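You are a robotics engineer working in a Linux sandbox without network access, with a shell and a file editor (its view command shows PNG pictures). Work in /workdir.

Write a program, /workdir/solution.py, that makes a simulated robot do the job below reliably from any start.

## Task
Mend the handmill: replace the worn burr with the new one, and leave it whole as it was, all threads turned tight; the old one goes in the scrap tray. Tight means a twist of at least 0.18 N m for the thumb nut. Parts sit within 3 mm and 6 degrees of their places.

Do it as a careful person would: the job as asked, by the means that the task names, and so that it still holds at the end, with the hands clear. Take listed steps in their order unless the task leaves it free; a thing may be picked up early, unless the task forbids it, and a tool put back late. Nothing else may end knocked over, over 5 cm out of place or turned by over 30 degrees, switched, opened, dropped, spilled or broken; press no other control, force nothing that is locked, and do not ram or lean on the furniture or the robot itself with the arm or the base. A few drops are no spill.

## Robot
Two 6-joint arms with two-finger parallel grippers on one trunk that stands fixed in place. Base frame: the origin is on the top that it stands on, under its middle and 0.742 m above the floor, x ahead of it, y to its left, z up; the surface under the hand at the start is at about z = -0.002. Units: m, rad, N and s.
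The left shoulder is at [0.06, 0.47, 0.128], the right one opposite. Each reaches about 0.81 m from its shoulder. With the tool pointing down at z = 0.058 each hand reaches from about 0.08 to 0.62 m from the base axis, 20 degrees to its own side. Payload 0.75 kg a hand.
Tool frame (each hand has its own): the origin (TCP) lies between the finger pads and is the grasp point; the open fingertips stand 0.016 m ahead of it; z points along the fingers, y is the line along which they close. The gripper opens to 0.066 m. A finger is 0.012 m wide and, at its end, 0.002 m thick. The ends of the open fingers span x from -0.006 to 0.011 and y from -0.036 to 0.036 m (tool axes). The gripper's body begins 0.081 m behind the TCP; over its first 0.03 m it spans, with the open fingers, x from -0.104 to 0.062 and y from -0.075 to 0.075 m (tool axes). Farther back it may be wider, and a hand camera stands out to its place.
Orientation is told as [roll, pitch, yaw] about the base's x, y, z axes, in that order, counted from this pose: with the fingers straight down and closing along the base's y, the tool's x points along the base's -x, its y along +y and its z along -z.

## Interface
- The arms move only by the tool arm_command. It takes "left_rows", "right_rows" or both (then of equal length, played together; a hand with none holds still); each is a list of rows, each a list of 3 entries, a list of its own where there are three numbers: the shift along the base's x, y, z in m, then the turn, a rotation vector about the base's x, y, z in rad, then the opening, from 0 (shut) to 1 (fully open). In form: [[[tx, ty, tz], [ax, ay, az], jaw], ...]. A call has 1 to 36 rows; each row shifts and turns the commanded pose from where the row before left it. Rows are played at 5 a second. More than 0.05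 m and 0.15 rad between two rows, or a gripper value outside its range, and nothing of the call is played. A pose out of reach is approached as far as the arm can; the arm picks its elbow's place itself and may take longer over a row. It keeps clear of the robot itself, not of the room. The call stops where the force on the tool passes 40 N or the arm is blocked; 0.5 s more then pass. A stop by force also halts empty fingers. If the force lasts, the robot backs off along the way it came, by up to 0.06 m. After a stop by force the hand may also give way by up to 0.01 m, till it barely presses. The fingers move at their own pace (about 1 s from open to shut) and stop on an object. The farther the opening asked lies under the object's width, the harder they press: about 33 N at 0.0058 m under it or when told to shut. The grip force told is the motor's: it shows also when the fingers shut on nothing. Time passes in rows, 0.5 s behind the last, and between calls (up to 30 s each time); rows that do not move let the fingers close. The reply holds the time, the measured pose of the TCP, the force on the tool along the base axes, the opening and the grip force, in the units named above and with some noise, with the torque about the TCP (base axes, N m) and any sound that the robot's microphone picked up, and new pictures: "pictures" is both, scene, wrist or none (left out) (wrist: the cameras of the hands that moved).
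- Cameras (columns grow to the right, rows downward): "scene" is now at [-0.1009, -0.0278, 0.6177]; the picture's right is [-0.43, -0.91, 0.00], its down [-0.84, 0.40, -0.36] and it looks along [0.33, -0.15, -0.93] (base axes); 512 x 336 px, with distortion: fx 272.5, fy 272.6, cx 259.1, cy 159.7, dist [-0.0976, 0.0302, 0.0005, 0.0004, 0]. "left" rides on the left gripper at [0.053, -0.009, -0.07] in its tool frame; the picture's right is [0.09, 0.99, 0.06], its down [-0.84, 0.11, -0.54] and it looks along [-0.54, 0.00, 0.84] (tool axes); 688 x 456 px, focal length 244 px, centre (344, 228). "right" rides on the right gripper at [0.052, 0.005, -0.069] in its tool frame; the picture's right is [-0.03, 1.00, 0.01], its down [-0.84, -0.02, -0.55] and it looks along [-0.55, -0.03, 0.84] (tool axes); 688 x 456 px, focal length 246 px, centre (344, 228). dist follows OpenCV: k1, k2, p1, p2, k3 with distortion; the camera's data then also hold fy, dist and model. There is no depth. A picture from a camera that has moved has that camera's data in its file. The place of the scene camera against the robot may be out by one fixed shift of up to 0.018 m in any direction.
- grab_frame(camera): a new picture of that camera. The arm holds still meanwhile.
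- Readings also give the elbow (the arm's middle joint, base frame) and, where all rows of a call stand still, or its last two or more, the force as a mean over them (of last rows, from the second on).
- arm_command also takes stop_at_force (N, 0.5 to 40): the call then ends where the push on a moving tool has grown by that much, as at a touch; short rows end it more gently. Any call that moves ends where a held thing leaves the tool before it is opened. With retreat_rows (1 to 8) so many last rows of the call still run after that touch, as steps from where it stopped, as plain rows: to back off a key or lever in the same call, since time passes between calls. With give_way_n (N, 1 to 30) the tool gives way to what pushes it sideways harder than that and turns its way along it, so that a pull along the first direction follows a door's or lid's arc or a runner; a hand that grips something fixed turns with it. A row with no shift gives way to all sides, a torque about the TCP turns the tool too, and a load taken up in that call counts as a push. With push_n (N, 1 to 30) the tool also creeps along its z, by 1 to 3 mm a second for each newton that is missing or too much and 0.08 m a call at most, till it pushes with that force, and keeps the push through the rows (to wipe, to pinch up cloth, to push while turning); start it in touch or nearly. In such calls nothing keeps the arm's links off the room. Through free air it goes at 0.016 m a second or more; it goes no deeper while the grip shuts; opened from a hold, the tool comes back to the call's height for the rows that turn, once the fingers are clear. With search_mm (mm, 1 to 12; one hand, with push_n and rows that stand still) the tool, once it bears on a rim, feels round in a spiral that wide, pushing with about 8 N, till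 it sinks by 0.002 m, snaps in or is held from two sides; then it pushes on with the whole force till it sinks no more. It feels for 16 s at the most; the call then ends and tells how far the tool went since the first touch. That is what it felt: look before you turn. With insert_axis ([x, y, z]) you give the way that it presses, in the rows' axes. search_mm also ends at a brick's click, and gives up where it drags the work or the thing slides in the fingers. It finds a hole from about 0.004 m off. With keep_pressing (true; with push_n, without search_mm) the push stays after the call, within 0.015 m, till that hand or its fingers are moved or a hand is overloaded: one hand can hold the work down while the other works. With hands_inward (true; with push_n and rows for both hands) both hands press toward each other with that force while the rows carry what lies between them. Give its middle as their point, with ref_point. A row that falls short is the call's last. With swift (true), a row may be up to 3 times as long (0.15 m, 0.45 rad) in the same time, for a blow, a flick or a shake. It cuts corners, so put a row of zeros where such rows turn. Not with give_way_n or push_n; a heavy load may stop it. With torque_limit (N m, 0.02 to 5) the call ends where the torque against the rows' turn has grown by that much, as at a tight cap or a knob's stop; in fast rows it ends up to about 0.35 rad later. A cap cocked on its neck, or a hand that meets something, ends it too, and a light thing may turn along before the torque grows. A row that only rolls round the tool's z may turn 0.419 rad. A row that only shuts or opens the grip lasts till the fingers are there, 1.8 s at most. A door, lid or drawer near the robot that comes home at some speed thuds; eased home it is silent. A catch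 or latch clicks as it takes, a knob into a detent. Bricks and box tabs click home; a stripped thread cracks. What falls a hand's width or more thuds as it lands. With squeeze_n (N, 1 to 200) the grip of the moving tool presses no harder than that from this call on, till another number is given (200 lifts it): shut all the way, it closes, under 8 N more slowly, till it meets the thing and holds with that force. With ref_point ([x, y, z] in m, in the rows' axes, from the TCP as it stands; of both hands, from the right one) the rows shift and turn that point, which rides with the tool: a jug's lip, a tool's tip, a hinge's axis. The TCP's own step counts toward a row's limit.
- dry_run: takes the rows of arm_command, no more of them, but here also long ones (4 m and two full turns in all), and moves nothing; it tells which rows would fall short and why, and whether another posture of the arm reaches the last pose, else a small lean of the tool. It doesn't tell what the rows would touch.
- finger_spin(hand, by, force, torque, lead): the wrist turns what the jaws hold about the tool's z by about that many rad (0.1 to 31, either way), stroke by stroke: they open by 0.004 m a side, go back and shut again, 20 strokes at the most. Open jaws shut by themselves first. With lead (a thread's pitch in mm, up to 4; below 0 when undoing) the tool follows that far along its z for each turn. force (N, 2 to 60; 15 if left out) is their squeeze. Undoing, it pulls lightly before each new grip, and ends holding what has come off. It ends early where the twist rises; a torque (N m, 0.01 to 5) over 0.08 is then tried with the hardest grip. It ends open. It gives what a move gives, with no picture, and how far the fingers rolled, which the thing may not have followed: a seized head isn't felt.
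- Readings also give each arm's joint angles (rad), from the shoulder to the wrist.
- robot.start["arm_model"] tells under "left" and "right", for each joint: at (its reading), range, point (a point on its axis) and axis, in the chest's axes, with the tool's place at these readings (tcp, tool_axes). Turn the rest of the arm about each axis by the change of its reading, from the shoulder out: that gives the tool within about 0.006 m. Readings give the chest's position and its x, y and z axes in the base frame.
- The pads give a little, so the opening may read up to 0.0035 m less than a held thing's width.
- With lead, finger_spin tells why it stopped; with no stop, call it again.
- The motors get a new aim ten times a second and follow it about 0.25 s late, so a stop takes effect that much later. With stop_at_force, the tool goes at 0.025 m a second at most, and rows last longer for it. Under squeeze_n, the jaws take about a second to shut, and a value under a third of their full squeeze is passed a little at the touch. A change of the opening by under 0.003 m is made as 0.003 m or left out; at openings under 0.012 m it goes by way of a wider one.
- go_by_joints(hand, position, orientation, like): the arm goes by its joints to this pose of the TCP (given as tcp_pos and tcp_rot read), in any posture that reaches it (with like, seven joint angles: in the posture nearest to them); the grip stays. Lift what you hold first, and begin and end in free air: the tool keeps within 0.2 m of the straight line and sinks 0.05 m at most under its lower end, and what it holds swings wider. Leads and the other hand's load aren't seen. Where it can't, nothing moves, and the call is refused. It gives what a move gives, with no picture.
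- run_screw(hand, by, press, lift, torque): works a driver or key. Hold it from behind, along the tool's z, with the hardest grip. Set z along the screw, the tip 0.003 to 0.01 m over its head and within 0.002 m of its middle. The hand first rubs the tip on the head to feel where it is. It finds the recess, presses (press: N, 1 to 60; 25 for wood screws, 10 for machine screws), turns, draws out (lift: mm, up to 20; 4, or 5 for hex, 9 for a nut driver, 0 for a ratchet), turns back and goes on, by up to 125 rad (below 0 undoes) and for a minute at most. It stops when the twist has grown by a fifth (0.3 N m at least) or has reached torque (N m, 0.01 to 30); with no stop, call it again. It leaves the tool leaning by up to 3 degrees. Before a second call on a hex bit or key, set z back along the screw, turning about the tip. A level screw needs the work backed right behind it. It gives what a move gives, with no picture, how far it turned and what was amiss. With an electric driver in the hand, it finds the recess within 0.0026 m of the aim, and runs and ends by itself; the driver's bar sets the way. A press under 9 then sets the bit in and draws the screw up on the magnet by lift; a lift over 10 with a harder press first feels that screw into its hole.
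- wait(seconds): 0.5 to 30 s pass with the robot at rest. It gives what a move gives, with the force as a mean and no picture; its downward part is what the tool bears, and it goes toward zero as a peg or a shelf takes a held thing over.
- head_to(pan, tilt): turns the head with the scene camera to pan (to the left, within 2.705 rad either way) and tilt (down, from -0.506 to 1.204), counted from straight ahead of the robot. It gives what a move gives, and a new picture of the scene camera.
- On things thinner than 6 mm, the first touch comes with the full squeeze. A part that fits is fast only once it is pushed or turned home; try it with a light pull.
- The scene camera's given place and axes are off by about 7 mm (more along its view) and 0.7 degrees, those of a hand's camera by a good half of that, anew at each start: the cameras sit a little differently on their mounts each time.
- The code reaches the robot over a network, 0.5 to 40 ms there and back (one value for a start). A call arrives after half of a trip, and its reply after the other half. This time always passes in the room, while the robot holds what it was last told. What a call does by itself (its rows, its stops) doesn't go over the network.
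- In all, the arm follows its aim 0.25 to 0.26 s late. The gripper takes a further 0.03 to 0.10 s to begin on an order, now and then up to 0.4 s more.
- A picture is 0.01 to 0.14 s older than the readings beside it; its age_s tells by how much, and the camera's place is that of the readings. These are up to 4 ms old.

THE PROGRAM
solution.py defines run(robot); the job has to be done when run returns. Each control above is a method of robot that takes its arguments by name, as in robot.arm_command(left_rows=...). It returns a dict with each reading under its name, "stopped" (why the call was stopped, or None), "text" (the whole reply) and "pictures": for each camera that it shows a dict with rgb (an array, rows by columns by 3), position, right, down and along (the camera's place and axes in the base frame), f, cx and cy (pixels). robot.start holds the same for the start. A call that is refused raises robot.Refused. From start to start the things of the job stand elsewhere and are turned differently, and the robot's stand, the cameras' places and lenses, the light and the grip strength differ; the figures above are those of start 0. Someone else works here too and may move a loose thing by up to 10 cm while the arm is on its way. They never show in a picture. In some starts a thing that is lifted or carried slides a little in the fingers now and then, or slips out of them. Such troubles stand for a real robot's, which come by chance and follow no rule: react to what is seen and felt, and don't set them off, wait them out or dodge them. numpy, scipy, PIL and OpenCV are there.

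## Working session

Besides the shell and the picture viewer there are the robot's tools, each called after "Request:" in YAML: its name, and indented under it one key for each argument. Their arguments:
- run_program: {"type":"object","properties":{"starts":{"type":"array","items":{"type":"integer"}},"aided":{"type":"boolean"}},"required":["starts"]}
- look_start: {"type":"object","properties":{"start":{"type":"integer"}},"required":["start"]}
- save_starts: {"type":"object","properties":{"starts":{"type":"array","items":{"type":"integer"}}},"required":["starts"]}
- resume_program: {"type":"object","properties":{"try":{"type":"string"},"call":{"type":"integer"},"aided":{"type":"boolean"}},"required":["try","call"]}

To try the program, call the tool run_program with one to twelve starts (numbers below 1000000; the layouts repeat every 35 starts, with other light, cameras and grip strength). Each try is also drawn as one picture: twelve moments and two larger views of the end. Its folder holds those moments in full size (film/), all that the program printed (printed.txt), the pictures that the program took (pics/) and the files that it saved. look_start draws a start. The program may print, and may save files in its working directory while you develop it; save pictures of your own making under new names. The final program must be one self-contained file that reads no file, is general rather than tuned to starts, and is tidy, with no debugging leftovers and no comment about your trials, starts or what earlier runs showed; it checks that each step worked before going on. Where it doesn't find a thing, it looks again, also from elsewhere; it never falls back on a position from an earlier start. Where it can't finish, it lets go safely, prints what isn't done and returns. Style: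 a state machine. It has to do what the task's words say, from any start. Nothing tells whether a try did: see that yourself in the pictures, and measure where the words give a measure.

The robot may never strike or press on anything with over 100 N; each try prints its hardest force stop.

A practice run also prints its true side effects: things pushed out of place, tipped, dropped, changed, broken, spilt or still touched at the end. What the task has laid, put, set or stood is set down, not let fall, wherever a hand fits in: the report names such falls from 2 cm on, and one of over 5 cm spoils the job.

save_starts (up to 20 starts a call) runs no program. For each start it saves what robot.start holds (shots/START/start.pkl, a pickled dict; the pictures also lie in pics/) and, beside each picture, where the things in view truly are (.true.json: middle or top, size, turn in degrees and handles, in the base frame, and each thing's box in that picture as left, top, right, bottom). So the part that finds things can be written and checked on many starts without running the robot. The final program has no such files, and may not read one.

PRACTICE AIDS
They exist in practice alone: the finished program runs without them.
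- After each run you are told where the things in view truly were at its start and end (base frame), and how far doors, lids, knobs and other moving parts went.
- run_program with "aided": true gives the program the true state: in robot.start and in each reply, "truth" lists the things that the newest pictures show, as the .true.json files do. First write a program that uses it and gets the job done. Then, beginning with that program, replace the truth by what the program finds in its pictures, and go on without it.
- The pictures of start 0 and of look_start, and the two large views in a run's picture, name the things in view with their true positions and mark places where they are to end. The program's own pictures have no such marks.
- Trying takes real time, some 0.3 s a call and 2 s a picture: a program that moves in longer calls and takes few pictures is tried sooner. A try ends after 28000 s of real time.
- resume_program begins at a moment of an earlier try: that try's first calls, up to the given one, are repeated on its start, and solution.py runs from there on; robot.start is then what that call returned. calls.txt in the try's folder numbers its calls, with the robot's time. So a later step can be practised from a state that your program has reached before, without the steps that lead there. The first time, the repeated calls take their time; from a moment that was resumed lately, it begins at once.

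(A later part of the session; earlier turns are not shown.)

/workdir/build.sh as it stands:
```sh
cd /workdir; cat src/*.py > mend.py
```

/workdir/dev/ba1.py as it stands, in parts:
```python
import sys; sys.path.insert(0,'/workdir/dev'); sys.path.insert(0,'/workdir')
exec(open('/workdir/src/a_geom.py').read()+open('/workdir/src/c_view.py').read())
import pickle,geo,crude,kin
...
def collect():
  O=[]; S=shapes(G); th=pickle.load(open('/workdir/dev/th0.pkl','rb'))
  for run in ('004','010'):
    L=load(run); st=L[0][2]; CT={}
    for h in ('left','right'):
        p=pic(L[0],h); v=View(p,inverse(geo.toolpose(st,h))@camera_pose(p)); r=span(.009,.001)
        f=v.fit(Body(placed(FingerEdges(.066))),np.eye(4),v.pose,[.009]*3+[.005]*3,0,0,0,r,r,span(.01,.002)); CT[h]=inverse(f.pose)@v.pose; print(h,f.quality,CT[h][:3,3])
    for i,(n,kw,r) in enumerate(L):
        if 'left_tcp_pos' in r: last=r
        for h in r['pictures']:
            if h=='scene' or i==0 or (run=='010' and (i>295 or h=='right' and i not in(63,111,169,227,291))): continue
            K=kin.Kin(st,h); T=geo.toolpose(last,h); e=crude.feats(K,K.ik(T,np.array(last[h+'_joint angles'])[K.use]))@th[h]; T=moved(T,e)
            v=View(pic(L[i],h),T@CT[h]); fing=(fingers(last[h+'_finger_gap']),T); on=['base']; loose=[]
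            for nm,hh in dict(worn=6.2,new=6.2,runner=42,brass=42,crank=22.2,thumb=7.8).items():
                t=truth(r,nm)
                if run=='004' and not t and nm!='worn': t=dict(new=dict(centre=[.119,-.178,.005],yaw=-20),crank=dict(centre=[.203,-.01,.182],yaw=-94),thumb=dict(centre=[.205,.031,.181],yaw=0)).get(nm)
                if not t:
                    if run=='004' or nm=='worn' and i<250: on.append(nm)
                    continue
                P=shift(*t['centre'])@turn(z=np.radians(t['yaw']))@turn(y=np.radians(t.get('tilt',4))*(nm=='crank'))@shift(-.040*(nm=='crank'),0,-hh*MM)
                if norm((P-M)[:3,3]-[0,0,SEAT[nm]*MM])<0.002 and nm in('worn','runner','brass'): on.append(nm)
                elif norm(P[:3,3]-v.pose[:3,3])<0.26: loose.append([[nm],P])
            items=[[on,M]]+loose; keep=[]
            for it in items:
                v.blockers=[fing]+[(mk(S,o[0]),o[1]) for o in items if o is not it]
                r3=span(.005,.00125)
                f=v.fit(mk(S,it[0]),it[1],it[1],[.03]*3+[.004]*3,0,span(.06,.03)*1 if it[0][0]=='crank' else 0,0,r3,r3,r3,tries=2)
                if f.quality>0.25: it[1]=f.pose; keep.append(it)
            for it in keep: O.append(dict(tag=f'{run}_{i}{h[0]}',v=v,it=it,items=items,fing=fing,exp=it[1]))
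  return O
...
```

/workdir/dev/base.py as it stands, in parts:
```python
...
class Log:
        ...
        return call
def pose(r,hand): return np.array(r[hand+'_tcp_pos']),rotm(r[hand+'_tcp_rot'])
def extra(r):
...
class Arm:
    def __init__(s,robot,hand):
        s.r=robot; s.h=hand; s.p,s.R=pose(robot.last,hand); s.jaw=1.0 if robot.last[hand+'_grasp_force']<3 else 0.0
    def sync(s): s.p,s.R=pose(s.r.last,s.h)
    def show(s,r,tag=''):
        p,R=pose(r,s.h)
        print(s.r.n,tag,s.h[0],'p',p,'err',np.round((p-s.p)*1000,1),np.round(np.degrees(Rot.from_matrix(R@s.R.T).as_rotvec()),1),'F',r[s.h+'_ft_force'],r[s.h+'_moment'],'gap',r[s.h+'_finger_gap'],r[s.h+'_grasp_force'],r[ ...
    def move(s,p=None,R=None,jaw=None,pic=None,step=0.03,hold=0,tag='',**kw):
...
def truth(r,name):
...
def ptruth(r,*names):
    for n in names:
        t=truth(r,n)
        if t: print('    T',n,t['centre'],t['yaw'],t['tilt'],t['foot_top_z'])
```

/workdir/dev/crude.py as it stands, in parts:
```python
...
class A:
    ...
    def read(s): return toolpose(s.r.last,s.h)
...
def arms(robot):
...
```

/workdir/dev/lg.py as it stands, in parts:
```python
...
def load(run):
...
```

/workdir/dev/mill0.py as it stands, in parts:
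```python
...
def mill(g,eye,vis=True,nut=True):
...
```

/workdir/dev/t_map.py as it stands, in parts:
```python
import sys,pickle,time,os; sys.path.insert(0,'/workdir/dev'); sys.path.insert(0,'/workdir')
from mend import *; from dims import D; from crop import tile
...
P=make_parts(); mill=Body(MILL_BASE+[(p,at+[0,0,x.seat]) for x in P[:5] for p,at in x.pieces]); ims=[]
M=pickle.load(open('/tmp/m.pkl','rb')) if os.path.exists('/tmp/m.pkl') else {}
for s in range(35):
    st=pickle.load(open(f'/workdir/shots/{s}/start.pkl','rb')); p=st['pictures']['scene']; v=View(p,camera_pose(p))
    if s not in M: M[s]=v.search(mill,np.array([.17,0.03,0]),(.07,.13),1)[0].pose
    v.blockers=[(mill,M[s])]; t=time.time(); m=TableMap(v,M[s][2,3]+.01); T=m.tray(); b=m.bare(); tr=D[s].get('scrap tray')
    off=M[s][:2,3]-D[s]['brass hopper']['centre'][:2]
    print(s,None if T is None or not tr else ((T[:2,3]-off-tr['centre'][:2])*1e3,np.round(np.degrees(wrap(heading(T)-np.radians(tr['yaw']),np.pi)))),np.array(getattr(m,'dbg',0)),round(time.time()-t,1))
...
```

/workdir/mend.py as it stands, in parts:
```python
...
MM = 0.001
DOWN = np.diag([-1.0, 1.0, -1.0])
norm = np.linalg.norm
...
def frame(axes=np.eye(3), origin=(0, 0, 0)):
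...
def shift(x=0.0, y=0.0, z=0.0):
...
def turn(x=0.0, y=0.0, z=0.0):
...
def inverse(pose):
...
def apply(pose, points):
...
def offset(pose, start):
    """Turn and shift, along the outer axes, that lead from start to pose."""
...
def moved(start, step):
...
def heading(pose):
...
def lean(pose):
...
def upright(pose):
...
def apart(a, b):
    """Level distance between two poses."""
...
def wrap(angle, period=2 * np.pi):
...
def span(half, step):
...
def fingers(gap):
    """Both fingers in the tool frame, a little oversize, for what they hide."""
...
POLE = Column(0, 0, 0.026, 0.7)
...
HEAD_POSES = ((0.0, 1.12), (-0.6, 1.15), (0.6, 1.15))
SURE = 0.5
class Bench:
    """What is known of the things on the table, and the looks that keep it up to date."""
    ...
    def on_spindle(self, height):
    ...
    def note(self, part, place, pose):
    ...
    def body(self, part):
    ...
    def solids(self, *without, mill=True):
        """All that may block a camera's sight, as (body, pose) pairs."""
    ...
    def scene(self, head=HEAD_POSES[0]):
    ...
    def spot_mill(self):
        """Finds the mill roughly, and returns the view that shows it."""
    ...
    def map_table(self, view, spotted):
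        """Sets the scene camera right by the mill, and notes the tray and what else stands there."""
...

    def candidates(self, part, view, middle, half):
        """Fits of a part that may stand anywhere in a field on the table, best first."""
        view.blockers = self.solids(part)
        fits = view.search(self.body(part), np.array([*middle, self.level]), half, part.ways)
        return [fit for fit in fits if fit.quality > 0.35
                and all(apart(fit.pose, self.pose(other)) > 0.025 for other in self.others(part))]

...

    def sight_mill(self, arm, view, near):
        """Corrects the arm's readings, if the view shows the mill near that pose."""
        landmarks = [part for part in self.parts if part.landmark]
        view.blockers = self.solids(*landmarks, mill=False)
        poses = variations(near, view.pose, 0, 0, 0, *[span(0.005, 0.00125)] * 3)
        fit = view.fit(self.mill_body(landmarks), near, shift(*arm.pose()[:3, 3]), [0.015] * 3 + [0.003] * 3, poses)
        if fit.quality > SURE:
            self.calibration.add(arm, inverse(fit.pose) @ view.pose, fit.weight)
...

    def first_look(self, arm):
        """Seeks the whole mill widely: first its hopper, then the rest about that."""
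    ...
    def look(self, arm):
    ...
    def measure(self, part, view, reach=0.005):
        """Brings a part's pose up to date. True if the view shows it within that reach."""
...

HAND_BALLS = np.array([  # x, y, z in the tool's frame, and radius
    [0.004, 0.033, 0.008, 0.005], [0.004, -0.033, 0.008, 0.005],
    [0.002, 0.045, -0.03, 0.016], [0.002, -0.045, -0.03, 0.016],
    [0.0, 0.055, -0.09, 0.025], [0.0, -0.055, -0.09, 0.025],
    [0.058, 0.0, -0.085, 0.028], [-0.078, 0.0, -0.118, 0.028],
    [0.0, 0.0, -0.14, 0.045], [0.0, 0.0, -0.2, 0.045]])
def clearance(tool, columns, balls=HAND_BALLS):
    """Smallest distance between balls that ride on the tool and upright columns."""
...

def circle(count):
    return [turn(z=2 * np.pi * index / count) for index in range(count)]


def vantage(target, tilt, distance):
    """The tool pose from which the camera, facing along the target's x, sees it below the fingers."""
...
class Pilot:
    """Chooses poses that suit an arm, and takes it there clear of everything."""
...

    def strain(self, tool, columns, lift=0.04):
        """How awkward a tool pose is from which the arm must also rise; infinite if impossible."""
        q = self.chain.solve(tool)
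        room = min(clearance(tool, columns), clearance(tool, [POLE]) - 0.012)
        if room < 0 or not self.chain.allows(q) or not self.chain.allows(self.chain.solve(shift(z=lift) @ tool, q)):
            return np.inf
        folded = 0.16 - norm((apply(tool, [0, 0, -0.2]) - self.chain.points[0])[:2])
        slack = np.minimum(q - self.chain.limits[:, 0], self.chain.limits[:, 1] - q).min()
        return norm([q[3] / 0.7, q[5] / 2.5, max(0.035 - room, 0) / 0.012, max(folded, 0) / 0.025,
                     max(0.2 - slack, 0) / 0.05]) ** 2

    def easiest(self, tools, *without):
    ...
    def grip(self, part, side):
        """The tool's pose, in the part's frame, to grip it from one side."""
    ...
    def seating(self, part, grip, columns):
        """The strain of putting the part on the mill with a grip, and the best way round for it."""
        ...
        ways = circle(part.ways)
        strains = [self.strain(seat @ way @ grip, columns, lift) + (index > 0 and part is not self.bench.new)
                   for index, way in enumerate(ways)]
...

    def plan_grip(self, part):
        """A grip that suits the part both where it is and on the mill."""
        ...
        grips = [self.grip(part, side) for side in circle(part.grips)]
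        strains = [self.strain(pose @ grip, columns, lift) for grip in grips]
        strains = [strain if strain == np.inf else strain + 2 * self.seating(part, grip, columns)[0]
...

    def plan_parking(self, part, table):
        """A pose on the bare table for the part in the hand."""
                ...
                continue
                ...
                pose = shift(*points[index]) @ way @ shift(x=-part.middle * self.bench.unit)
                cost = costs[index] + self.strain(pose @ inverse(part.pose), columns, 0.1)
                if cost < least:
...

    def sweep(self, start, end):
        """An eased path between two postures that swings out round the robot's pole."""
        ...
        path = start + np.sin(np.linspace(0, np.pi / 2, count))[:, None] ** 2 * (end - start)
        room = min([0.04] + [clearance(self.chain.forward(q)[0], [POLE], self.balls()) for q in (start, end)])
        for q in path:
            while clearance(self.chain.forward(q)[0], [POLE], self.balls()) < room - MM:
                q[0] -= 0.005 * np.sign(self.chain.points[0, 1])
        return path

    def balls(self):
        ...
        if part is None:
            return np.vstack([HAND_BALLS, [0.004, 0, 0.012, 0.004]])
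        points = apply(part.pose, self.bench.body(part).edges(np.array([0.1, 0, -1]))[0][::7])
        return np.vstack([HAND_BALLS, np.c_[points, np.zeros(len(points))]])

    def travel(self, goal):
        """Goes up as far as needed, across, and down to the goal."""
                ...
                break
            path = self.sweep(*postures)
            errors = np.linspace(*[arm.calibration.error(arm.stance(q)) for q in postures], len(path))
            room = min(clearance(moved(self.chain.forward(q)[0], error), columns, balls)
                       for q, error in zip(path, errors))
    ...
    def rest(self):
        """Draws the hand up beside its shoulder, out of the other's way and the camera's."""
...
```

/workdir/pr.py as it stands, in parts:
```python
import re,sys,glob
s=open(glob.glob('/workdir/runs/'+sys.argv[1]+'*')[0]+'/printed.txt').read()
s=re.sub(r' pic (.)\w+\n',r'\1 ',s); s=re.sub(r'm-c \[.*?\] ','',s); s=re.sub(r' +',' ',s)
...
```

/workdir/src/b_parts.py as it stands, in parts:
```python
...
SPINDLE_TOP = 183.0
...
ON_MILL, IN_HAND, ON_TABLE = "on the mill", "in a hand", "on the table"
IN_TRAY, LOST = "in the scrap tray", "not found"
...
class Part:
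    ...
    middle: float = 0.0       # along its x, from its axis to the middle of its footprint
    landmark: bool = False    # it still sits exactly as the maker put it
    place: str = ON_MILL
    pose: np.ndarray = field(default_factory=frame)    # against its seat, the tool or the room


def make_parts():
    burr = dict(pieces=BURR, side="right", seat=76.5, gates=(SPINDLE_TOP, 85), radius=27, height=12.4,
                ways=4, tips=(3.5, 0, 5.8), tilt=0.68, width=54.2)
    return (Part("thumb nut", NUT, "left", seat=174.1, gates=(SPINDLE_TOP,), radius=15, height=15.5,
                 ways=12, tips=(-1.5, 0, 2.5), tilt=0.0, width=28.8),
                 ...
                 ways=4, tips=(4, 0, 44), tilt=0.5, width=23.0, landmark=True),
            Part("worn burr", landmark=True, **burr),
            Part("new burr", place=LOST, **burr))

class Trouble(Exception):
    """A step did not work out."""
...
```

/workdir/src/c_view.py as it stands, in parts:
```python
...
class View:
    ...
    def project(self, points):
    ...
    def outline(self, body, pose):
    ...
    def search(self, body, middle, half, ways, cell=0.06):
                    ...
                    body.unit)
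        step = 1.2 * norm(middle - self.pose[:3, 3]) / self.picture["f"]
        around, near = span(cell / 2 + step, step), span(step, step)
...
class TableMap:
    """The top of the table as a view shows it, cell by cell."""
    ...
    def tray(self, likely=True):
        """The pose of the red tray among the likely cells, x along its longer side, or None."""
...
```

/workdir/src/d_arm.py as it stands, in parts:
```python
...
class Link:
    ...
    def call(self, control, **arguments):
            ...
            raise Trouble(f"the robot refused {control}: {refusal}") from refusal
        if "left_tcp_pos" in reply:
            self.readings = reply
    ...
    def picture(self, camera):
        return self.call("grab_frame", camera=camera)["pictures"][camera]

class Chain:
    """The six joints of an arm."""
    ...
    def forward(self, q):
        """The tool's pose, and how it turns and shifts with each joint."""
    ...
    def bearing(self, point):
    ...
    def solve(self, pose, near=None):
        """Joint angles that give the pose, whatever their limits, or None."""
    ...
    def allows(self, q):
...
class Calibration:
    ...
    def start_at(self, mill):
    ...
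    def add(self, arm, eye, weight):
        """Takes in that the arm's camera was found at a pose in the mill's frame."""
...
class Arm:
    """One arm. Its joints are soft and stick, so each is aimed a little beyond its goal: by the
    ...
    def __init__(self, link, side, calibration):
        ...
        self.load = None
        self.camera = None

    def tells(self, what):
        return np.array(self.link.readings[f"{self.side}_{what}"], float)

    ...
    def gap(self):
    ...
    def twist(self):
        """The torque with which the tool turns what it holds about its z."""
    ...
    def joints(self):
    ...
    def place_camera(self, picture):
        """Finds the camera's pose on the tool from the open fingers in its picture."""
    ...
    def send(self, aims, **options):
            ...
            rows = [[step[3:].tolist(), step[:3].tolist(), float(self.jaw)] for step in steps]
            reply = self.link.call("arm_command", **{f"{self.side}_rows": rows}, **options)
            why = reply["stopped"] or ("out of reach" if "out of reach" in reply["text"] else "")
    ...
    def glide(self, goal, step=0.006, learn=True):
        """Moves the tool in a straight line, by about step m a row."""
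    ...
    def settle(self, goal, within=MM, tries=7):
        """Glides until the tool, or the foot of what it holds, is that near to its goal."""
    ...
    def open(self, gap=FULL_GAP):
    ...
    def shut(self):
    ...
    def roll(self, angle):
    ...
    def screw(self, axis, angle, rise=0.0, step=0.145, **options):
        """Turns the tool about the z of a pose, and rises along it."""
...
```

```bash
cd /workdir && python3 - <<'E'
s=open('src/e_bench.py').read()
i=s.index('HAND_BALLS = '); j=s.index('def circle(')
s=s[:i]+'''def hand_balls(gap=Arm.FULL_GAP):
    """The hand as balls: x, y, z in the tool's frame, and radius."""
    paired = np.array([[0.004, gap / 2, 0.008, 0.005], [0.002, gap / 2 + 0.011, -0.03, 0.014],
                       [0, 0.055, -0.09, 0.025]])
    return np.vstack([paired, paired * [1, -1, 1, 1], [0.058, 0, -0.085, 0.028], [-0.078, 0, -0.118, 0.028],
                      [0, 0, -0.14, 0.045], [0, 0, -0.2, 0.045]])


def clearances(tool, balls, columns):
    """How far each ball that rides on the tool is from the nearest of some upright columns."""
    middles = apply(tool, balls[:, :3])[:, None]
    x, y, radius, top = np.array(columns).T
    aside, above = np.hypot(middles[..., 0] - x, middles[..., 1] - y) - radius, middles[..., 2] - top
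    distance = np.where(np.minimum(aside, above) > 0, np.hypot(aside, above), np.maximum(aside, above))
    return distance.min(1) - balls[:, 3]


'''+s[j:]
s=s.replace('''    def strain(self, tool, columns, lift=0.04):''','''    def strain(self, tool, columns, lift=0.04, gap=Arm.FULL_GAP):''')
s=s.replace('''        q = self.chain.solve(tool)
        room = min(clearance(tool, columns), clearance(tool, [POLE]) - 0.012)
        if room < 0 or not self.chain.allows(q) or not self.chain.allows(self.chain.solve(shift(z=lift) @ tool, q)):
''','''        balls = hand_balls(gap)
        room = np.minimum(clearances(tool, balls, columns), clearances(tool, balls, [POLE]) - 0.018)
        q = self.chain.solve(tool) if room.min() > 0 else None
        if not self.chain.allows(q) or not self.chain.allows(self.chain.solve(shift(z=lift) @ tool, q)):
''')
s=s.replace('''max(0.035 - room, 0) / 0.012,''','''*np.maximum(0.03 - room, 0) / 0.012,''')
s=s.replace('''self.strain(seat @ way @ grip, columns, lift) + (index''','''self.strain(seat @ way @ grip, columns, lift, part.opening) + (index''')
s=s.replace('''self.strain(pose @ grip, columns, lift) for''','''self.strain(pose @ grip, columns, lift, part.opening) for''')
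s=s.replace('''columns, 0.1)''','''columns, 0.1, part.opening)''')
s=s.replace('''    def sweep(self, start, end):''','''    def sweep(self, start, end, balls):''')
s=s.replace('''        room = min([0.04] + [clearance(self.chain.forward(q)[0], [POLE], self.balls()) for q in (start, end)])
        for q in path:
            while clearance(self.chain.forward(q)[0], [POLE], self.balls()) < room - MM:
''','''
        def room(q):
            return clearances(self.chain.forward(q)[0], balls, [POLE]).min()

        least = min(0.045, room(start), room(end)) - MM
        for q in path:
            while room(q) < least:
''')
s=s.replace('''np.vstack([HAND_BALLS, [0.004, 0, 0.012, 0.004]])''','''hand_balls(self.arm.gap())''').replace('np.vstack([HAND_BALLS, np.c_','np.vstack([hand_balls(self.arm.gap()), np.c_')
s=s.replace('self.sweep(*postures)','self.sweep(*postures, balls)').replace('''clearance(moved(self.chain.forward(q)[0], error), columns, balls)''','''clearances(moved(self.chain.forward(q)[0], error), balls, columns).min()''')
open('src/e_bench.py','w').write(s)
s=open('src/b_parts.py').read()
s=s.replace('''the tool or the room

''','''the tool or the room

    @property
    def opening(self):
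        return min(self.width + 17, 66) * MM

''')
open('src/b_parts.py','w').write(s)
s=open('src/d_arm.py').read()
s=s.replace('''        self.camera = None

''','''        self.camera = None
        self.place_camera(link.robot.start["pictures"][side])

''')
open('src/d_arm.py','w').write(s)
s=open('src/c_view.py').read()
s=s.replace('step = 1.2 * norm(middle - self.pose[:3, 3]) / self.picture["f"]','step = max(1.2 * norm(middle - self.pose[:3, 3]) / self.picture["f"], 1.3 * MM)')
open('src/c_view.py','w').write(s)
E
cat > src/f_job.py <<'E'
# ---------------------------------------------------------------------------- the job

PITCH = 1.15 * MM / (2 * np.pi)
NUDGES = MM * np.array([(0, 0), (0, 0), (1.8, 0), (-1.8, 0), (0, 1.8), (0, -1.8),
                        (2.5, 2.5), (-2.5, -2.5), (2.5, -2.5), (-2.5, 2.5)])


class Job:
    """The state machine. Each state does one step, checks it, and returns the next state."""

    def __init__(self, robot):
        self.bench = bench = Bench(robot)
        self.pilots = {side: Pilot(bench, arm) for side, arm in bench.arms.items()}
        upper = [bench.nut, bench.crank, bench.hopper, bench.runner]
        self.moves = ([(part, ON_TABLE) for part in upper] + [(bench.worn, IN_TRAY)]
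                      + [(part, ON_MILL) for part in [bench.new] + upper[::-1]])
        self.part, self.goal = bench.new, None
        self.grip = None
        self.troubles = 0

    @property
    def pilot(self):
        return self.pilots[self.part.side]

    @property
    def arm(self):
        return self.pilot.arm

    def run(self):
        state = self.survey
        while state:
            try:
                state = state()
            except Trouble as trouble:
                print(f"Trouble: {trouble}.")
                self.troubles += 1
                if isinstance(trouble, Slipped):
                    self.lose_hold()
                state = self.recover if self.troubles <= 6 else self.give_up

    # States

    def survey(self):
        """Finds the mill, the tray and the new burr, and measures both arms against the mill."""
        bench = self.bench
        view = bench.spot_mill()
        spotted = bench.calibration.mill
        bench.map_table(view, spotted)
        for side in ("left", "right"):
            pilot, seen = self.take_turn(side), 0
            for swing, tilt, distance in ((0, 0.25, 0.23), (0.6, 0.3, 0.19), (-0.6, 0.3, 0.19),
                                          (0, 0.7, 0.2), (0, 0, 0.17)):
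                middle = shift(*bench.on_spindle(140)[:3, 3])
                facing = pilot.chain.bearing(middle[:3, 3]) + swing
                pilot.travel(pilot.easiest([vantage(middle @ turn(z=facing + aside), tilt + more, distance)
                                            for aside in span(0.3, 0.3) for more in (0, 0.15)]))
                seen += bench.first_look(pilot.arm)
            if seen < 3:
                raise Trouble(f"the {side} camera does not make out the mill")
        bench.map_table(view, spotted)
        self.locate(bench.new)
        return self.choose

    def choose(self):
        """Turns to the next move."""
        if not self.moves:
            return self.inspect
        self.part, self.goal = self.moves[0]
        self.troubles = 0
        self.take_turn(self.part.side)
        return self.approach

    def seek(self):
        self.locate(self.part)
        return self.approach

    def approach(self):
        """Brings the open fingers over the part and sees that it is still there."""
        part = self.part
        self.grip = self.pilot.plan_grip(part)
        if part is self.bench.nut and part.place == ON_MILL:
            self.grip = self.stroke(undoing=self.goal != ON_MILL)[0]
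        self.arm.open(part.opening)
        self.pilot.travel(self.at_grip(self.hover()))
        if self.bench.measure(part, self.bench.look(self.arm), 0.008):
            return self.take
        if not part.landmark:
            self.bench.note(part, LOST, self.bench.pose(part))
        raise Trouble(f"the {part.name} is not where it was")

    def take(self):
        """Closes the fingers on the part."""
        bench, arm, part = self.bench, self.arm, self.part
        arm.settle(self.at_grip(self.hover() - 0.012), 2 * MM)
        arm.glide(self.at_grip(0.003))
        if not bench.measure(part, bench.look(arm)):
            raise Trouble(f"the {part.name} is not between the fingers")
        if part is bench.nut and part.place == ON_MILL:
            return self.screw_down if self.goal == ON_MILL else self.unscrew
        arm.settle(self.at_grip(), 1.2 * MM, tries=3)
        self.squeeze()
        self.hold()
        return self.lift

    def unscrew(self):
        """Undoes the nut stroke by stroke, until it follows a light pull."""
        bench, arm, nut = self.bench, self.arm, self.part
        angle = self.stroke(undoing=True)[1]
        for count in range(int(90 / angle)):
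            self.regrip_nut(look=count % 3 == 2)
            arm.screw(bench.calibration.mill, angle, angle * PITCH)
            nut.pose = shift(z=angle * PITCH) @ nut.pose
            low = arm.pose()
            arm.glide(shift(z=0.011) @ low, learn=False)
            if arm.pose()[2, 3] > low[2, 3] + 0.005:
                bench.note(nut, ON_MILL, arm.pose() @ inverse(self.grip))
                self.hold()
                return self.lift
            arm.glide(low, learn=False)
            arm.open(nut.opening)
            arm.roll(angle)
        raise Trouble("the thumb nut does not come off")

    def lift(self):
        """Draws the part straight up, off the spindle if it is on it."""
        rise = 0.04
        if self.over_spindle():
            rise = (SPINDLE_TOP + 20 - self.height()) * self.bench.unit
        goal = shift(z=rise) @ self.arm.pose()
        self.arm.glide(goal, learn=False)
        if self.arm.pose()[2, 3] < goal[2, 3] - 0.015:
            self.arm.glide(self.arm.pose(), learn=False)
            raise Trouble(f"the {self.part.name} does not come up")
        self.see_load()
        return {ON_TABLE: self.park, IN_TRAY: self.scrap, ON_MILL: self.mount}[self.goal]

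    def park(self):
        """Sets the part down on a bare place of the table."""
        view = self.bench.scene()
        view.blockers = self.bench.solids()
        self.set_down(self.pilot.plan_parking(self.part, TableMap(view, self.bench.level)))
        return self.release

    def scrap(self):
        """Sets the worn burr down in the middle of the tray."""
        middle = shift(*self.locate_tray()[:2, 3], self.bench.level + 0.004)
        tools = [middle @ way @ inverse(self.part.pose) for way in circle(24)]
        self.set_down(self.pilot.easiest(tools) @ self.part.pose)
        return self.release

    def mount(self):
        """Threads the part on the spindle and feels it down to its seat."""
        bench, arm, part = self.bench, self.arm, self.part
        way = self.pilot.seating(part, inverse(part.pose), bench.columns())[1]
        if part is bench.nut:
            way = turn(z=heading(self.stroke(undoing=False)[0] @ part.pose))

        def tool(height, nudge=(0, 0)):
            return shift(*nudge) @ bench.on_spindle(height) @ way @ inverse(part.pose)

        self.pilot.travel(tool(SPINDLE_TOP + 20))
        for gate, floor in zip(part.gates, [gate + 2 for gate in part.gates[1:]] + [part.seat - 5]):
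            for nudge in NUDGES:
                arm.settle(tool(gate + 10), 1.5 * MM)
                self.see_load()
                arm.settle(tool(gate + 4, nudge), 0.8 * MM)
                if part is bench.nut:
                    arm.glide(tool(gate - 7, NUDGES[self.troubles]), 0.003, learn=False)
                    return self.start_thread
                arm.glide(tool(max(gate - 11, floor), nudge), 0.003, learn=False)
                if self.height() < gate - 4.5:
                    break
                arm.glide(shift(z=0.008) @ arm.pose(), learn=False)
            else:
                raise Trouble(f"the {part.name} does not go on")
        for press in (5, 9, 14):
            arm.glide(tool(part.seat - press), 0.005, learn=False)
            self.see_load()
            if self.height() < part.seat + 2:
                return self.release
        raise Trouble(f"the {part.name} does not reach its seat")

    def start_thread(self):
        """Gives the nut its first turn, and pulls lightly to feel that the thread has taken."""
        arm, angle = self.arm, self.stroke(undoing=False)[1]
        arm.screw(self.bench.calibration.mill, -angle, -angle * PITCH, torque_limit=0.2)
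        low, height = arm.pose(), self.height()
        arm.glide(shift(z=0.011) @ low, learn=False)
        if arm.pose()[2, 3] > low[2, 3] + 0.005:
            raise Trouble("the thumb nut has not caught its thread")
        arm.glide(low, learn=False)
        arm.open(self.part.opening)
        self.bench.note(self.part, ON_MILL, self.bench.on_spindle(height))
        arm.roll(-angle)
        return self.screw_down

    def screw_down(self):
        """Runs the nut down stroke by stroke until it bears on the crank."""
        arm, nut = self.arm, self.part
        self.grip, angle = self.stroke(undoing=False)
        for count in range(int(90 / angle)):
            self.regrip_nut(look=count % 3 == 0)
            start = arm.joints()[5]
            bears = arm.screw(self.bench.calibration.mill, -angle, -angle * PITCH, torque_limit=0.1)
            turned = start - arm.joints()[5]
            nut.pose = shift(z=-turned * PITCH) @ nut.pose
            arm.open(nut.opening)
            arm.roll(-turned)
            if bears and self.height() < nut.seat + 2.5:
                return self.tighten
        raise Trouble("the thumb nut does not come to bear")

    def tighten(self):
        arm = self.arm
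        self.regrip_nut(look=True)
        for step in range(30):
            arm.screw(self.bench.calibration.mill, -0.012)
            print("twist", round(arm.joints()[5], 4), round(arm.twist(), 3), arm.gap())
            if arm.twist() > 0.4:
                break
        return self.release

    def release(self):
        """Lets go of the part and lifts the fingers over it."""
        arm, part = self.arm, self.part
        arm.glide(arm.pose(), learn=False)
        self.bench.note(part, self.goal, self.bench.pose(part))
        arm.open(part.opening)
        arm.glide(shift(z=self.hover()) @ arm.pose())
        return self.check

    def check(self):
        """Sees that the part stays where it belongs."""
        bench, part = self.bench, self.part
        if not bench.measure(part, bench.look(self.arm), 0.008):
            bench.note(part, LOST, bench.pose(part))
            raise Trouble(f"the {part.name} did not stay where it was put")
        if part.place == ON_MILL and not self.seated(part):
            raise Trouble(f"the {part.name} is not on its seat")
        self.moves.pop(0)
        return self.choose

    def inspect(self):
        for pilot in self.pilots.values():
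            pilot.rest()
        print("The handmill is mended.")

    def recover(self):
        """Gets the hand clear and takes the move up again."""
        if self.goal is None:
            return self.survey
        if self.arm.load:
            return self.lift
        self.arm.open(self.part.opening)
        self.arm.glide(shift(z=0.03) @ self.arm.pose(), learn=False)
        return self.seek if self.part.place == LOST else self.approach

    def give_up(self):
        for part, goal in self.moves:
            print(f"Not done: the {part.name} is {part.place} and should go {goal}.")

    # Steps that the states share

    def take_turn(self, side):
        for pilot in self.pilots.values():
            if pilot.arm.side != side or self.goal is None:
                pilot.rest()
        return self.pilots[side]

    def overview(self, pilot, x, y):
        target = shift(x, y, self.bench.level + 0.01)
        pilot.travel(pilot.easiest([vantage(target @ way, 0.1, distance)
                                    for distance in (0.2, 0.28) for way in circle(12)]))
        return self.bench.look(pilot.arm)

    def locate(self, part):
        """Looks for a part on the table: where it was last, where the scene camera suggests, and then all over."""
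        bench, pilot = self.bench, self.pilots[part.side]
        side = np.sign(pilot.chain.points[0, 1])

        def guesses():
            if self.goal:
                yield bench.pose(part)[:2, 3]
                pilot.rest()
            for head in HEAD_POSES[0], HEAD_POSES[1 + (side > 0)]:
                for fit in bench.candidates(part, bench.scene(head), (0.2, 0), (0.24, 0.42))[:2]:
                    yield fit.pose[:2, 3]
            yield from product((0.3, 0.12), side * np.array([0.12, 0.28]))

        for guess in guesses():
            try:
                view = self.overview(pilot, *guess)
            except Trouble:
                continue
            for half, enough in ((0, 0.6), (0.12, SURE)):
                fits = bench.candidates(part, view, guess, (half, half))
                if fits and fits[0].quality > enough:
                    return bench.note(part, ON_TABLE, fits[0].pose)
        raise Trouble(f"the {part.name} is not to be seen")

    def locate_tray(self):
        bench = self.bench
        for head in (None, *HEAD_POSES):
            if head:
                view = bench.scene(head)
                view.blockers = bench.solids()
                bench.tray = TableMap(view, bench.level + 0.012).tray()
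            if bench.tray is not None:
                view = self.overview(self.pilot, *bench.tray[:2, 3])
                view.blockers = bench.solids()
                bench.tray = TableMap(view, bench.level + 0.014).tray()
            if bench.tray is not None:
                return bench.tray
        raise Trouble("the scrap tray is not to be seen")

    def hover(self):
        """The rise from the grip that takes the fingertips well over the part."""
        return (self.part.height - self.part.tips[2] + 20) * self.bench.unit

    def at_grip(self, rise=0.0):
        pose = self.bench.pose(self.part)
        return frame((upright(pose) @ self.grip)[:3, :3], (pose @ self.grip)[:3, 3] + [0, 0, rise])

    def height(self):
        """The height of the part's foot, in the mill's mm."""
        return (self.bench.pose(self.part)[2, 3] - self.bench.level) / self.bench.unit

    def over_spindle(self):
        return apart(self.bench.pose(self.part), self.bench.calibration.mill) < 0.025

    def seated(self, part):
        droop = 0.17 if part is self.bench.crank and self.bench.nut.place != ON_MILL else 0.06
        return (norm(part.pose[:3, 3]) < 2.6 * MM and lean(part.pose) < droop
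                and (part.ways > 4 or abs(wrap(heading(part.pose), 2 * np.pi / part.ways)) < 0.07))

    def squeeze(self):
        self.arm.shut()
        slack = self.part.width * self.bench.unit - self.arm.gap()
        if not -1.5 * MM < slack < 4.5 * MM or self.arm.gap() < 0.3 * MM:
            raise Trouble(f"the fingers missed the {self.part.name}")

    def hold(self):
        """Notes the part as held, in the middle between the pads."""
        part = self.part
        self.bench.note(part, IN_HAND, self.bench.pose(part))
        part.pose = shift(y=-(part.pose @ self.grip)[1, 3]) @ part.pose
        part.landmark, self.arm.load = False, part

    def lose_hold(self):
        part, bench = self.part, self.bench
        if self.over_spindle():
            bench.note(part, ON_MILL, bench.on_spindle(part.seat))
        else:
            bench.note(part, LOST, bench.pose(part))
        self.arm.load = None

    def see_load(self):
        """Measures how the part sits in the fingers."""
        view = self.bench.look(self.arm)
        if not (self.bench.measure(self.part, view) or self.bench.measure(self.part, view, 0.015)):
            raise Trouble(f"the {self.part.name} is not seen in the fingers")

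    def set_down(self, pose):
        """Lowers the part at a pose until what is under it holds the hand back."""
        arm, part = self.arm, self.part
        self.pilot.travel(shift(z=0.03) @ pose @ inverse(part.pose))
        self.see_load()
        arm.settle(shift(z=0.008) @ pose @ inverse(part.pose), 2 * MM, tries=4)
        for depth in np.arange(0.005, 0.026, 0.004):
            goal = shift(z=-depth) @ pose @ inverse(part.pose)
            arm.glide(goal, 0.003, learn=False)
            if arm.pose()[2, 3] > goal[2, 3] + 0.0045:
                return
        raise Trouble(f"nothing bears the {part.name}")

    def stroke(self, undoing):
        """The grip on the nut from which the wrist has the longest free turn, and that turn."""
        bench, pilot = self.bench, self.pilot
        seat, columns = bench.on_spindle(bench.nut.seat), bench.columns(bench.nut, bench.crank)
        angles = pilot.chain.bearing(seat[:3, 3]) - heading(seat) + span(2.8, 0.1)
        grips = [pilot.grip(bench.nut, turn(z=angle)) for angle in angles]
        barred = [-1, *np.flatnonzero([pilot.strain(seat @ grip, columns) == np.inf for grip in grips]), len(grips)]
        first, last = max(zip(np.add(barred, 1), np.subtract(barred[1:], 1)), key=lambda run: run[1] - run[0])
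        if last - first < 10:
            raise Trouble("there is no room to turn the thumb nut")
        return grips[first if undoing else last], angles[last] - angles[first]

    def regrip_nut(self, look):
        nut = self.part
        if look:
            self.bench.measure(nut, self.bench.look(self.arm))
        nut.pose = shift(z=np.clip(nut.pose[2, 3], 0, (SPINDLE_TOP - nut.seat) * self.bench.unit))
        self.arm.settle(self.at_grip(), 1.2 * MM, tries=4)
        self.squeeze()


def run(robot):
    Job(robot).run()
E
sh build.sh
cat > dev/wrap.py <<'E'
"""dev wrapper: logs calls, prints traces, saves checkpoints"""
import sys; sys.path.insert(0,'/workdir/dev'); sys.path.insert(0,'/workdir')
import mend, pickle, time, os, shutil, copy
from mend import *
from base import Log, truth, extra
np.set_printoptions(precision=1,suppress=True,linewidth=190)
TN={'thumb nut':'thumb','crank':'crank','hopper':'brass','runner':'runner','worn burr':'worn','new burr':'new'}
class G: n=0; pic=None; f=None; job=None; views=None; first=None
def say(*a): print(G.n,*a,file=G.f,flush=True)
def sp(p): return f"{p[:3,3]*1e3} r{np.degrees(Rotation.from_matrix(p[:3,:3]).as_euler('xyz'))}"
def patch(cls,name):
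    def deco(fn):
        old=getattr(cls,name); setattr(cls,name,lambda s,*a,**k: fn(old,s,*a,**k))
    return deco
@patch(Link,'call')
def _(old,s,name,**k):
    G.n+=1; r=old(s,name,**k)
    if r.get('pictures'): G.pic=r
    if name=='arm_command' and extra(r): say('   !',extra(r))
    return r
def keep(view,body,fit,tag):
    if G.views and fit.pose is not None: pickle.dump((G.n,tag,fit.quality,view.project(apply(fit.pose,view.outline(body,fit.pose)[0]))),G.views); G.views.flush()
@patch(View,'fit')
def _(old,s,body,*a,**k):
    G.fit=old(s,body,*a,**k); G.body=body; return G.fit
def anchor(b):
    t=G.first; return b.calibration.mill[:3,3]-[*t['centre'][:2],t['foot_top_z'][0]-69.5*b.unit] if t else None
@patch(Bench,'sight_mill')
def _(old,s,arm,view,near):
    p=inverse(s.calibration.mill)@arm.pose(); vp=view.pose; ok=old(s,arm,view,near); q=inverse(s.calibration.mill)@arm.pose()
    v2=copy.copy(view); v2.pose=vp; keep(v2,G.body,G.fit,'mill')
    raw=inverse(G.fit.pose)@vp@inverse(arm.camera) if G.fit.pose is not None else p
    say(f'   mill {arm.side[0]} q{G.fit.quality:.2f} raw',offset(raw,p)*1e3,'took',offset(q,p)*1e3,f'unit {s.unit*1e3:.3f} yaw {np.degrees(heading(s.calibration.mill)):.1f}',s.calibration.mill[:3,3]*1e3); return ok
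@patch(Bench,'measure')
def _(old,s,part,view,*a,**k):
    p=s.pose(part); ok=old(s,part,view,*a,**k); q=s.pose(part); keep(view,G.body,G.fit,part.name); t=truth(G.pic,TN[part.name]); e=''
    if t and G.first: e=f"ERR {(apply(q,np.array([part.middle,0,part.height/2])*s.unit)-anchor(s)-t['centre'])*1e3} yaw {np.degrees(wrap(heading(q)-np.radians(t['yaw']),6.283/part.ways)):.0f} tilt {np.degrees(lean(q)):.0f}/{t['tilt']}"
    say(f'   {part.name} {part.place} q{G.fit.quality:.2f} d',offset(q,p)*1e3,sp(part.pose),e); return ok
@patch(Bench,'candidates')
def _(old,s,part,view,*a):
    r=old(s,part,view,*a); say('   cand',part.name,[(round(float(f.quality),2),f.pose[:3,3]*1e3) for f in r[:3]])
    for f in r[:1]: keep(view,s.body(part),f,'cand')
    return r
@patch(TableMap,'tray')
def _(old,s,*a):
    r=old(s,*a); say('   tray',r is not None and sp(r)); return r
@patch(Arm,'shut')
def _(old,s): old(s); say('   shut',s.gap(),s.tells('grasp_force'))
@patch(Arm,'settle')
def _(old,s,goal,*a,**k):
    n=G.n; old(s,goal,*a,**k); say('   settle',G.n-n,offset(s.pose(),goal)*1e3)
@patch(Arm,'glide')
def _(old,s,goal,*a,**k):
    old(s,goal,*a,**k)
    if k.get('learn') is False: say('   push',offset(s.pose(),goal)*1e3,'F',s.tells('ft_force'),f'h {G.job.height():.1f}')
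@patch(Arm,'screw')
def _(old,s,*a,**k):
    r=old(s,*a,**k); say(f'   screw {r} q6 {s.joints()[5]:.3f} twist {s.twist():.2f} gap {s.gap()}',(inverse(s.pose())@G.job.bench.on_spindle(183))[:3,3]*1e3,s.tells('ft_force')); return r
STATES='survey choose seek approach take unscrew lift park scrap mount start_thread screw_down tighten release check inspect recover give_up'.split()
def state(name):
    old=getattr(Job,name)
    def new(s):
        say(name.upper(),s.part.name,f'clock {s.bench.link.readings["clock"]} cpu {time.process_time():.0f} wall {time.time()-G.t0:.0f}')
        link=s.bench.link; r,rd=link.robot,link.readings; link.robot=None; link.readings={k:v for k,v in rd.items() if k!='pictures'}
        pickle.dump((G.n,name,s,G.first),G.ck); G.ck.flush(); link.robot,link.readings=r,rd
        return old(s)
    setattr(Job,name,new)
for n in STATES:
    if hasattr(Job,n): state(n)
def checkpoints(run):
    import glob; f=open(glob.glob('/workdir/runs/'+run+'*')[0]+'/ck.pkl','rb')
    while True:
        try: yield pickle.load(f)
        except EOFError: return
def go(robot,resume=None,log=True,until=None):
    G.f=open('trace.txt','w'); G.ck=open('ck.pkl','wb'); G.views=open('views.pkl','wb'); G.t0=time.time()
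    if log: robot=Log(robot)
    if resume:
        n,name,job,G.first=[c for c in checkpoints(resume[0]) if c[0]==resume[1]][-1]; G.job=job
        job.bench.link.robot=robot; job.bench.link.readings={**job.bench.link.readings,**robot.start}; first=getattr(job,resume[2] if len(resume)>2 else name)
        for p,q in zip(job.bench.parts,make_parts()):
            for k,v in vars(q).items():
                if k not in('landmark','place','pose'): setattr(p,k,v)
        keepsurvey=Job.survey
        def once(s): Job.survey=keepsurvey; return first
        Job.survey=once
    else:
        G.first=truth(robot.start,'brass'); G.job=job=Job(robot)
    job.run(); say('END',f'cpu {time.process_time():.0f} wall {time.time()-G.t0:.0f}')
E
cat > solution.py <<'E'
import sys; sys.path.insert(0,'/workdir/dev')
import wrap
def run(robot): wrap.go(robot)
E
cat > dev/t_plan.py <<'E'
"""kinematic dry run of the planner on all layouts"""
import sys,pickle,time,os; sys.path.insert(0,'/workdir/dev'); sys.path.insert(0,'/workdir')
from mend import *; from dims import D; from crop import tile
np.set_printoptions(precision=2,suppress=True,linewidth=190)
class Fake:
    class Refused(Exception): pass
    def __init__(s,st): s.start=st; s.r=dict(st); s.ch={h:Chain(st,h) for h in('left','right')}; s.rows=0
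    def head_to(s,**k): return s.r
    def arm_command(s,**k):
        for h in s.ch:
            for d,w,j in k.get(h+'_rows',[]):
                assert norm(d)<.05 and norm(w)<.15,(d,w); s.rows+=1
                T=moved(frame(Rotation.from_euler('xyz',s.r[h+'_tcp_rot']).as_matrix()@DOWN,s.r[h+'_tcp_pos']),np.r_[w,d]); q=np.array(s.r[h+'_joint angles']); q[Chain.JOINTS]=s.ch[h].solve(T,q[Chain.JOINTS])
                s.r.update({h+'_tcp_pos':T[:3,3],h+'_tcp_rot':Rotation.from_matrix(T[:3,:3]@DOWN).as_euler('xyz'),h+'_joint angles':q,h+'_finger_gap':max(j*.066,.02),'stopped':None,'text':''})
        return s.r
M=pickle.load(open('/tmp/m.pkl','rb')); ims=[]
for s in eval(sys.argv[1]):
    st=pickle.load(open(f'/workdir/shots/{s}/start.pkl','rb')); job=Job(Fake(st)); b=job.bench; T=D[s]; z=T['leaflet']['foot_top_z'][0]; t=time.time()
    b.calibration.start_at(shift(*T['brass hopper']['centre'][:2],z)@turn(z=np.radians(T['brass hopper']['yaw']))); b.calibration.unit=(T['brass hopper']['foot_top_z'][1]-z)/153.7
    v=b.scene(); b.map_table(v,M[s]); b.note(b.new,ON_TABLE,shift(*T['new burr']['centre'][:2],z)@turn(z=np.radians(T['new burr']['yaw']))); o=[]; what='survey'
    try:
        for side in('left','right'):
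            pilot=job.take_turn(side)
            for swing, tilt, distance in ((0, 0.25, 0.23), (0.6, 0.3, 0.19), (-0.6, 0.3, 0.19),(0, 0.7, 0.2), (0, 0, 0.17)):
                what=side,swing,tilt; middle = shift(*b.on_spindle(140)[:3, 3]); facing = pilot.chain.bearing(middle[:3, 3]) + swing
                pilot.travel(pilot.easiest([vantage(middle @ turn(z=facing + aside), tilt + more, distance) for aside in span(0.3, 0.3) for more in (0, 0.15)]))
        what='overview'; b.look=lambda a:None; job.overview(pilot,*b.new.pose[:2,3])
        for part,goal in job.moves:
            job.part,job.goal=part,goal; what=part.name,goal; pilot=job.take_turn(part.side); arm=pilot.arm; job.grip=pilot.plan_grip(part); arm.open(part.opening)
            if part is b.nut and goal!=ON_MILL: job.grip,a=job.stroke(True); o.append(f'stroke {a:.1f}')
            pilot.travel(job.at_grip(job.hover())); arm.settle(job.at_grip()); s0=pilot.strain(arm.pose(),b.columns(part,b.crank),0,part.opening); job.hold()
            arm.glide(shift(z=(203-job.height())*b.unit if job.over_spindle() else .04)@arm.pose())
            if goal==ON_TABLE: v.blockers=b.solids(); P=pilot.plan_parking(part,TableMap(v,z))
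            elif goal==IN_TRAY: job.overview(pilot,*b.tray[:2,3]); P=pilot.easiest([shift(*b.tray[:2,3],z+.004)@w@inverse(part.pose) for w in circle(24)])@part.pose
            else: P=b.on_spindle(part.seat)@pilot.seating(part,inverse(part.pose),b.columns())[1]
            pilot.travel(shift(z=.03 if goal!=ON_MILL else (203-part.seat)*b.unit)@P@inverse(part.pose)); arm.settle(P@inverse(part.pose)); s1=pilot.strain(arm.pose(),b.columns(b.crank),0,part.opening)
            o.append(f'{part.name[:3]} {s0:.0f}/{s1:.0f}'+(f'{P[:2,3]}' if goal==ON_TABLE else '')); b.note(part,goal,P); arm.open(part.opening); arm.glide(shift(z=job.hover())@arm.pose())
    except Trouble as e: o.append(f'FAIL {what} {e}')
    print(s,*o,f'rows {job.bench.link.robot.rows} t{time.time()-t:.0f}',flush=True)
E
export OMP_NUM_THREADS=1 OPENBLAS_NUM_THREADS=1; python3 dev/t_plan.py '[0,1,2]'
```

```text
0 FAIL ('right', 0.6, 0.3) the right hand has no room there rows 134 t1
1 FAIL ('right', 0, 0.25) the right hand has no room there rows 113 t1
2 FAIL ('right', 0, 0.25) the right hand has no room there rows 111 t1
```

```bash
cd /workdir && export OMP_NUM_THREADS=1 OPENBLAS_NUM_THREADS=1; python3 - <<'E'
import pickle
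from mend import *
np.set_printoptions(precision=3,suppress=True,linewidth=190)
st=pickle.load(open('shots/0/start.pkl','rb')); c=Chain(st,'right'); print(c.limits.T, np.array(st['arm_model']['right']['range']).T)
for tilt in (0,.2,.35,.5,.68,.9):
    o=[]
    for r in (.1,.15,.2,.25,.3,.4,.45,.5,.52,.55,.58,.6):
        zs=[z for z in np.arange(0,.5,.01) if c.allows(c.solve(shift(.06,-.47+r,z)@turn(z=np.pi/2)@turn(y=-tilt)@frame(DOWN)))]
        o.append(f'{r}:'+(f'{min(zs):.2f}-{max(zs):.2f}' if zs else '-'))
    print(tilt,*o)
print(vantage(shift(z=.14),.25,.23)[:3,3],vantage(shift(z=.14),0,.17)[:3,3],vantage(shift(z=.14),.7,.2)[:3,3])
E
```

```text
[[-2.984 -1.745  0.45  -1.5    0.35  -2.984]
 [ 2.984  1.152  3.037  1.5    2.129  2.984]] [[-3.054 -1.815  0.     0.035 -3.054 -1.833 -3.054]
 [ 3.054  1.222  0.     3.107  3.054  2.199  3.054]]
0 0.1:- 0.15:- 0.2:- 0.25:- 0.3:- 0.4:- 0.45:- 0.5:- 0.52:- 0.55:- 0.58:- 0.6:-
0.2 0.1:- 0.15:- 0.2:- 0.25:- 0.3:- 0.4:- 0.45:- 0.5:- 0.52:- 0.55:- 0.58:- 0.6:-
0.35 0.1:- 0.15:- 0.2:- 0.25:- 0.3:- 0.4:- 0.45:- 0.5:- 0.52:- 0.55:- 0.58:- 0.6:-
0.5 0.1:- 0.15:- 0.2:- 0.25:- 0.3:- 0.4:- 0.45:- 0.5:- 0.52:- 0.55:- 0.58:- 0.6:-
0.68 0.1:- 0.15:- 0.2:- 0.25:- 0.3:- 0.4:- 0.45:- 0.5:- 0.52:- 0.55:- 0.58:- 0.6:-
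0.9 0.1:- 0.15:- 0.2:- 0.25:- 0.3:- 0.4:- 0.45:- 0.5:- 0.52:- 0.55:- 0.58:- 0.6:-
[-0.074  0.     0.267] [-0.016  0.     0.226] [-0.095  0.     0.209]
```

```bash
cd /workdir && export OMP_NUM_THREADS=1 OPENBLAS_NUM_THREADS=1; python3 - <<'E'
import pickle
from mend import *
np.set_printoptions(precision=3,suppress=True,linewidth=190)
st=pickle.load(open('shots/0/start.pkl','rb'))
for h in ('left','right'):
    c=Chain(st,h); print(c.at,c.points,c.axes,c.tool,sep='\n')
print(c.solve(shift(.06,-.1,.2)@turn(z=np.pi/2)@frame(DOWN)))
E
```

```text
[ 0.002 -0.298  1.457 -0.002  1.999  0.001]
[[0.06  0.47  0.08 ]
 [0.06  0.47  0.128]
 [0.029 0.47  0.432]
 [0.212 0.47  0.512]
 [0.304 0.469 0.552]
 [0.302 0.47  0.448]]
[[ 0.     0.    -1.   ]
 [ 0.002  1.     0.   ]
 [ 0.002  1.     0.   ]
 [-0.917  0.002 -0.4  ]
 [ 0.002  1.     0.002]
 [ 0.016 -0.002  1.   ]]
[[-1.    -0.    -0.016  0.3  ]
 [-0.     1.     0.002  0.47 ]
 [ 0.016  0.002 -1.     0.353]
 [ 0.     0.     0.     1.   ]]
[ 0.851 -0.028  1.163  0.002  2.026  0.848]
[[ 0.06  -0.47   0.08 ]
 [ 0.06  -0.47   0.128]
 [ 0.094 -0.432  0.43 ]
 [ 0.213 -0.295  0.514]
 [ 0.273 -0.227  0.556]
 [ 0.271 -0.229  0.452]]
[[ 0.     0.     1.   ]
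 [-0.752  0.66   0.   ]
 [-0.752  0.66   0.   ]
 [ 0.598  0.681  0.423]
 [-0.752  0.659  0.002]
 [-0.013 -0.013 -1.   ]]
[[-1.    -0.002 -0.013  0.27 ]
 [-0.002  1.    -0.013 -0.23 ]
 [ 0.013 -0.013 -1.     0.357]
 [ 0.     0.     0.     1.   ]]
[-1.571 -1.836  1.618  0.     3.359  3.141]
```

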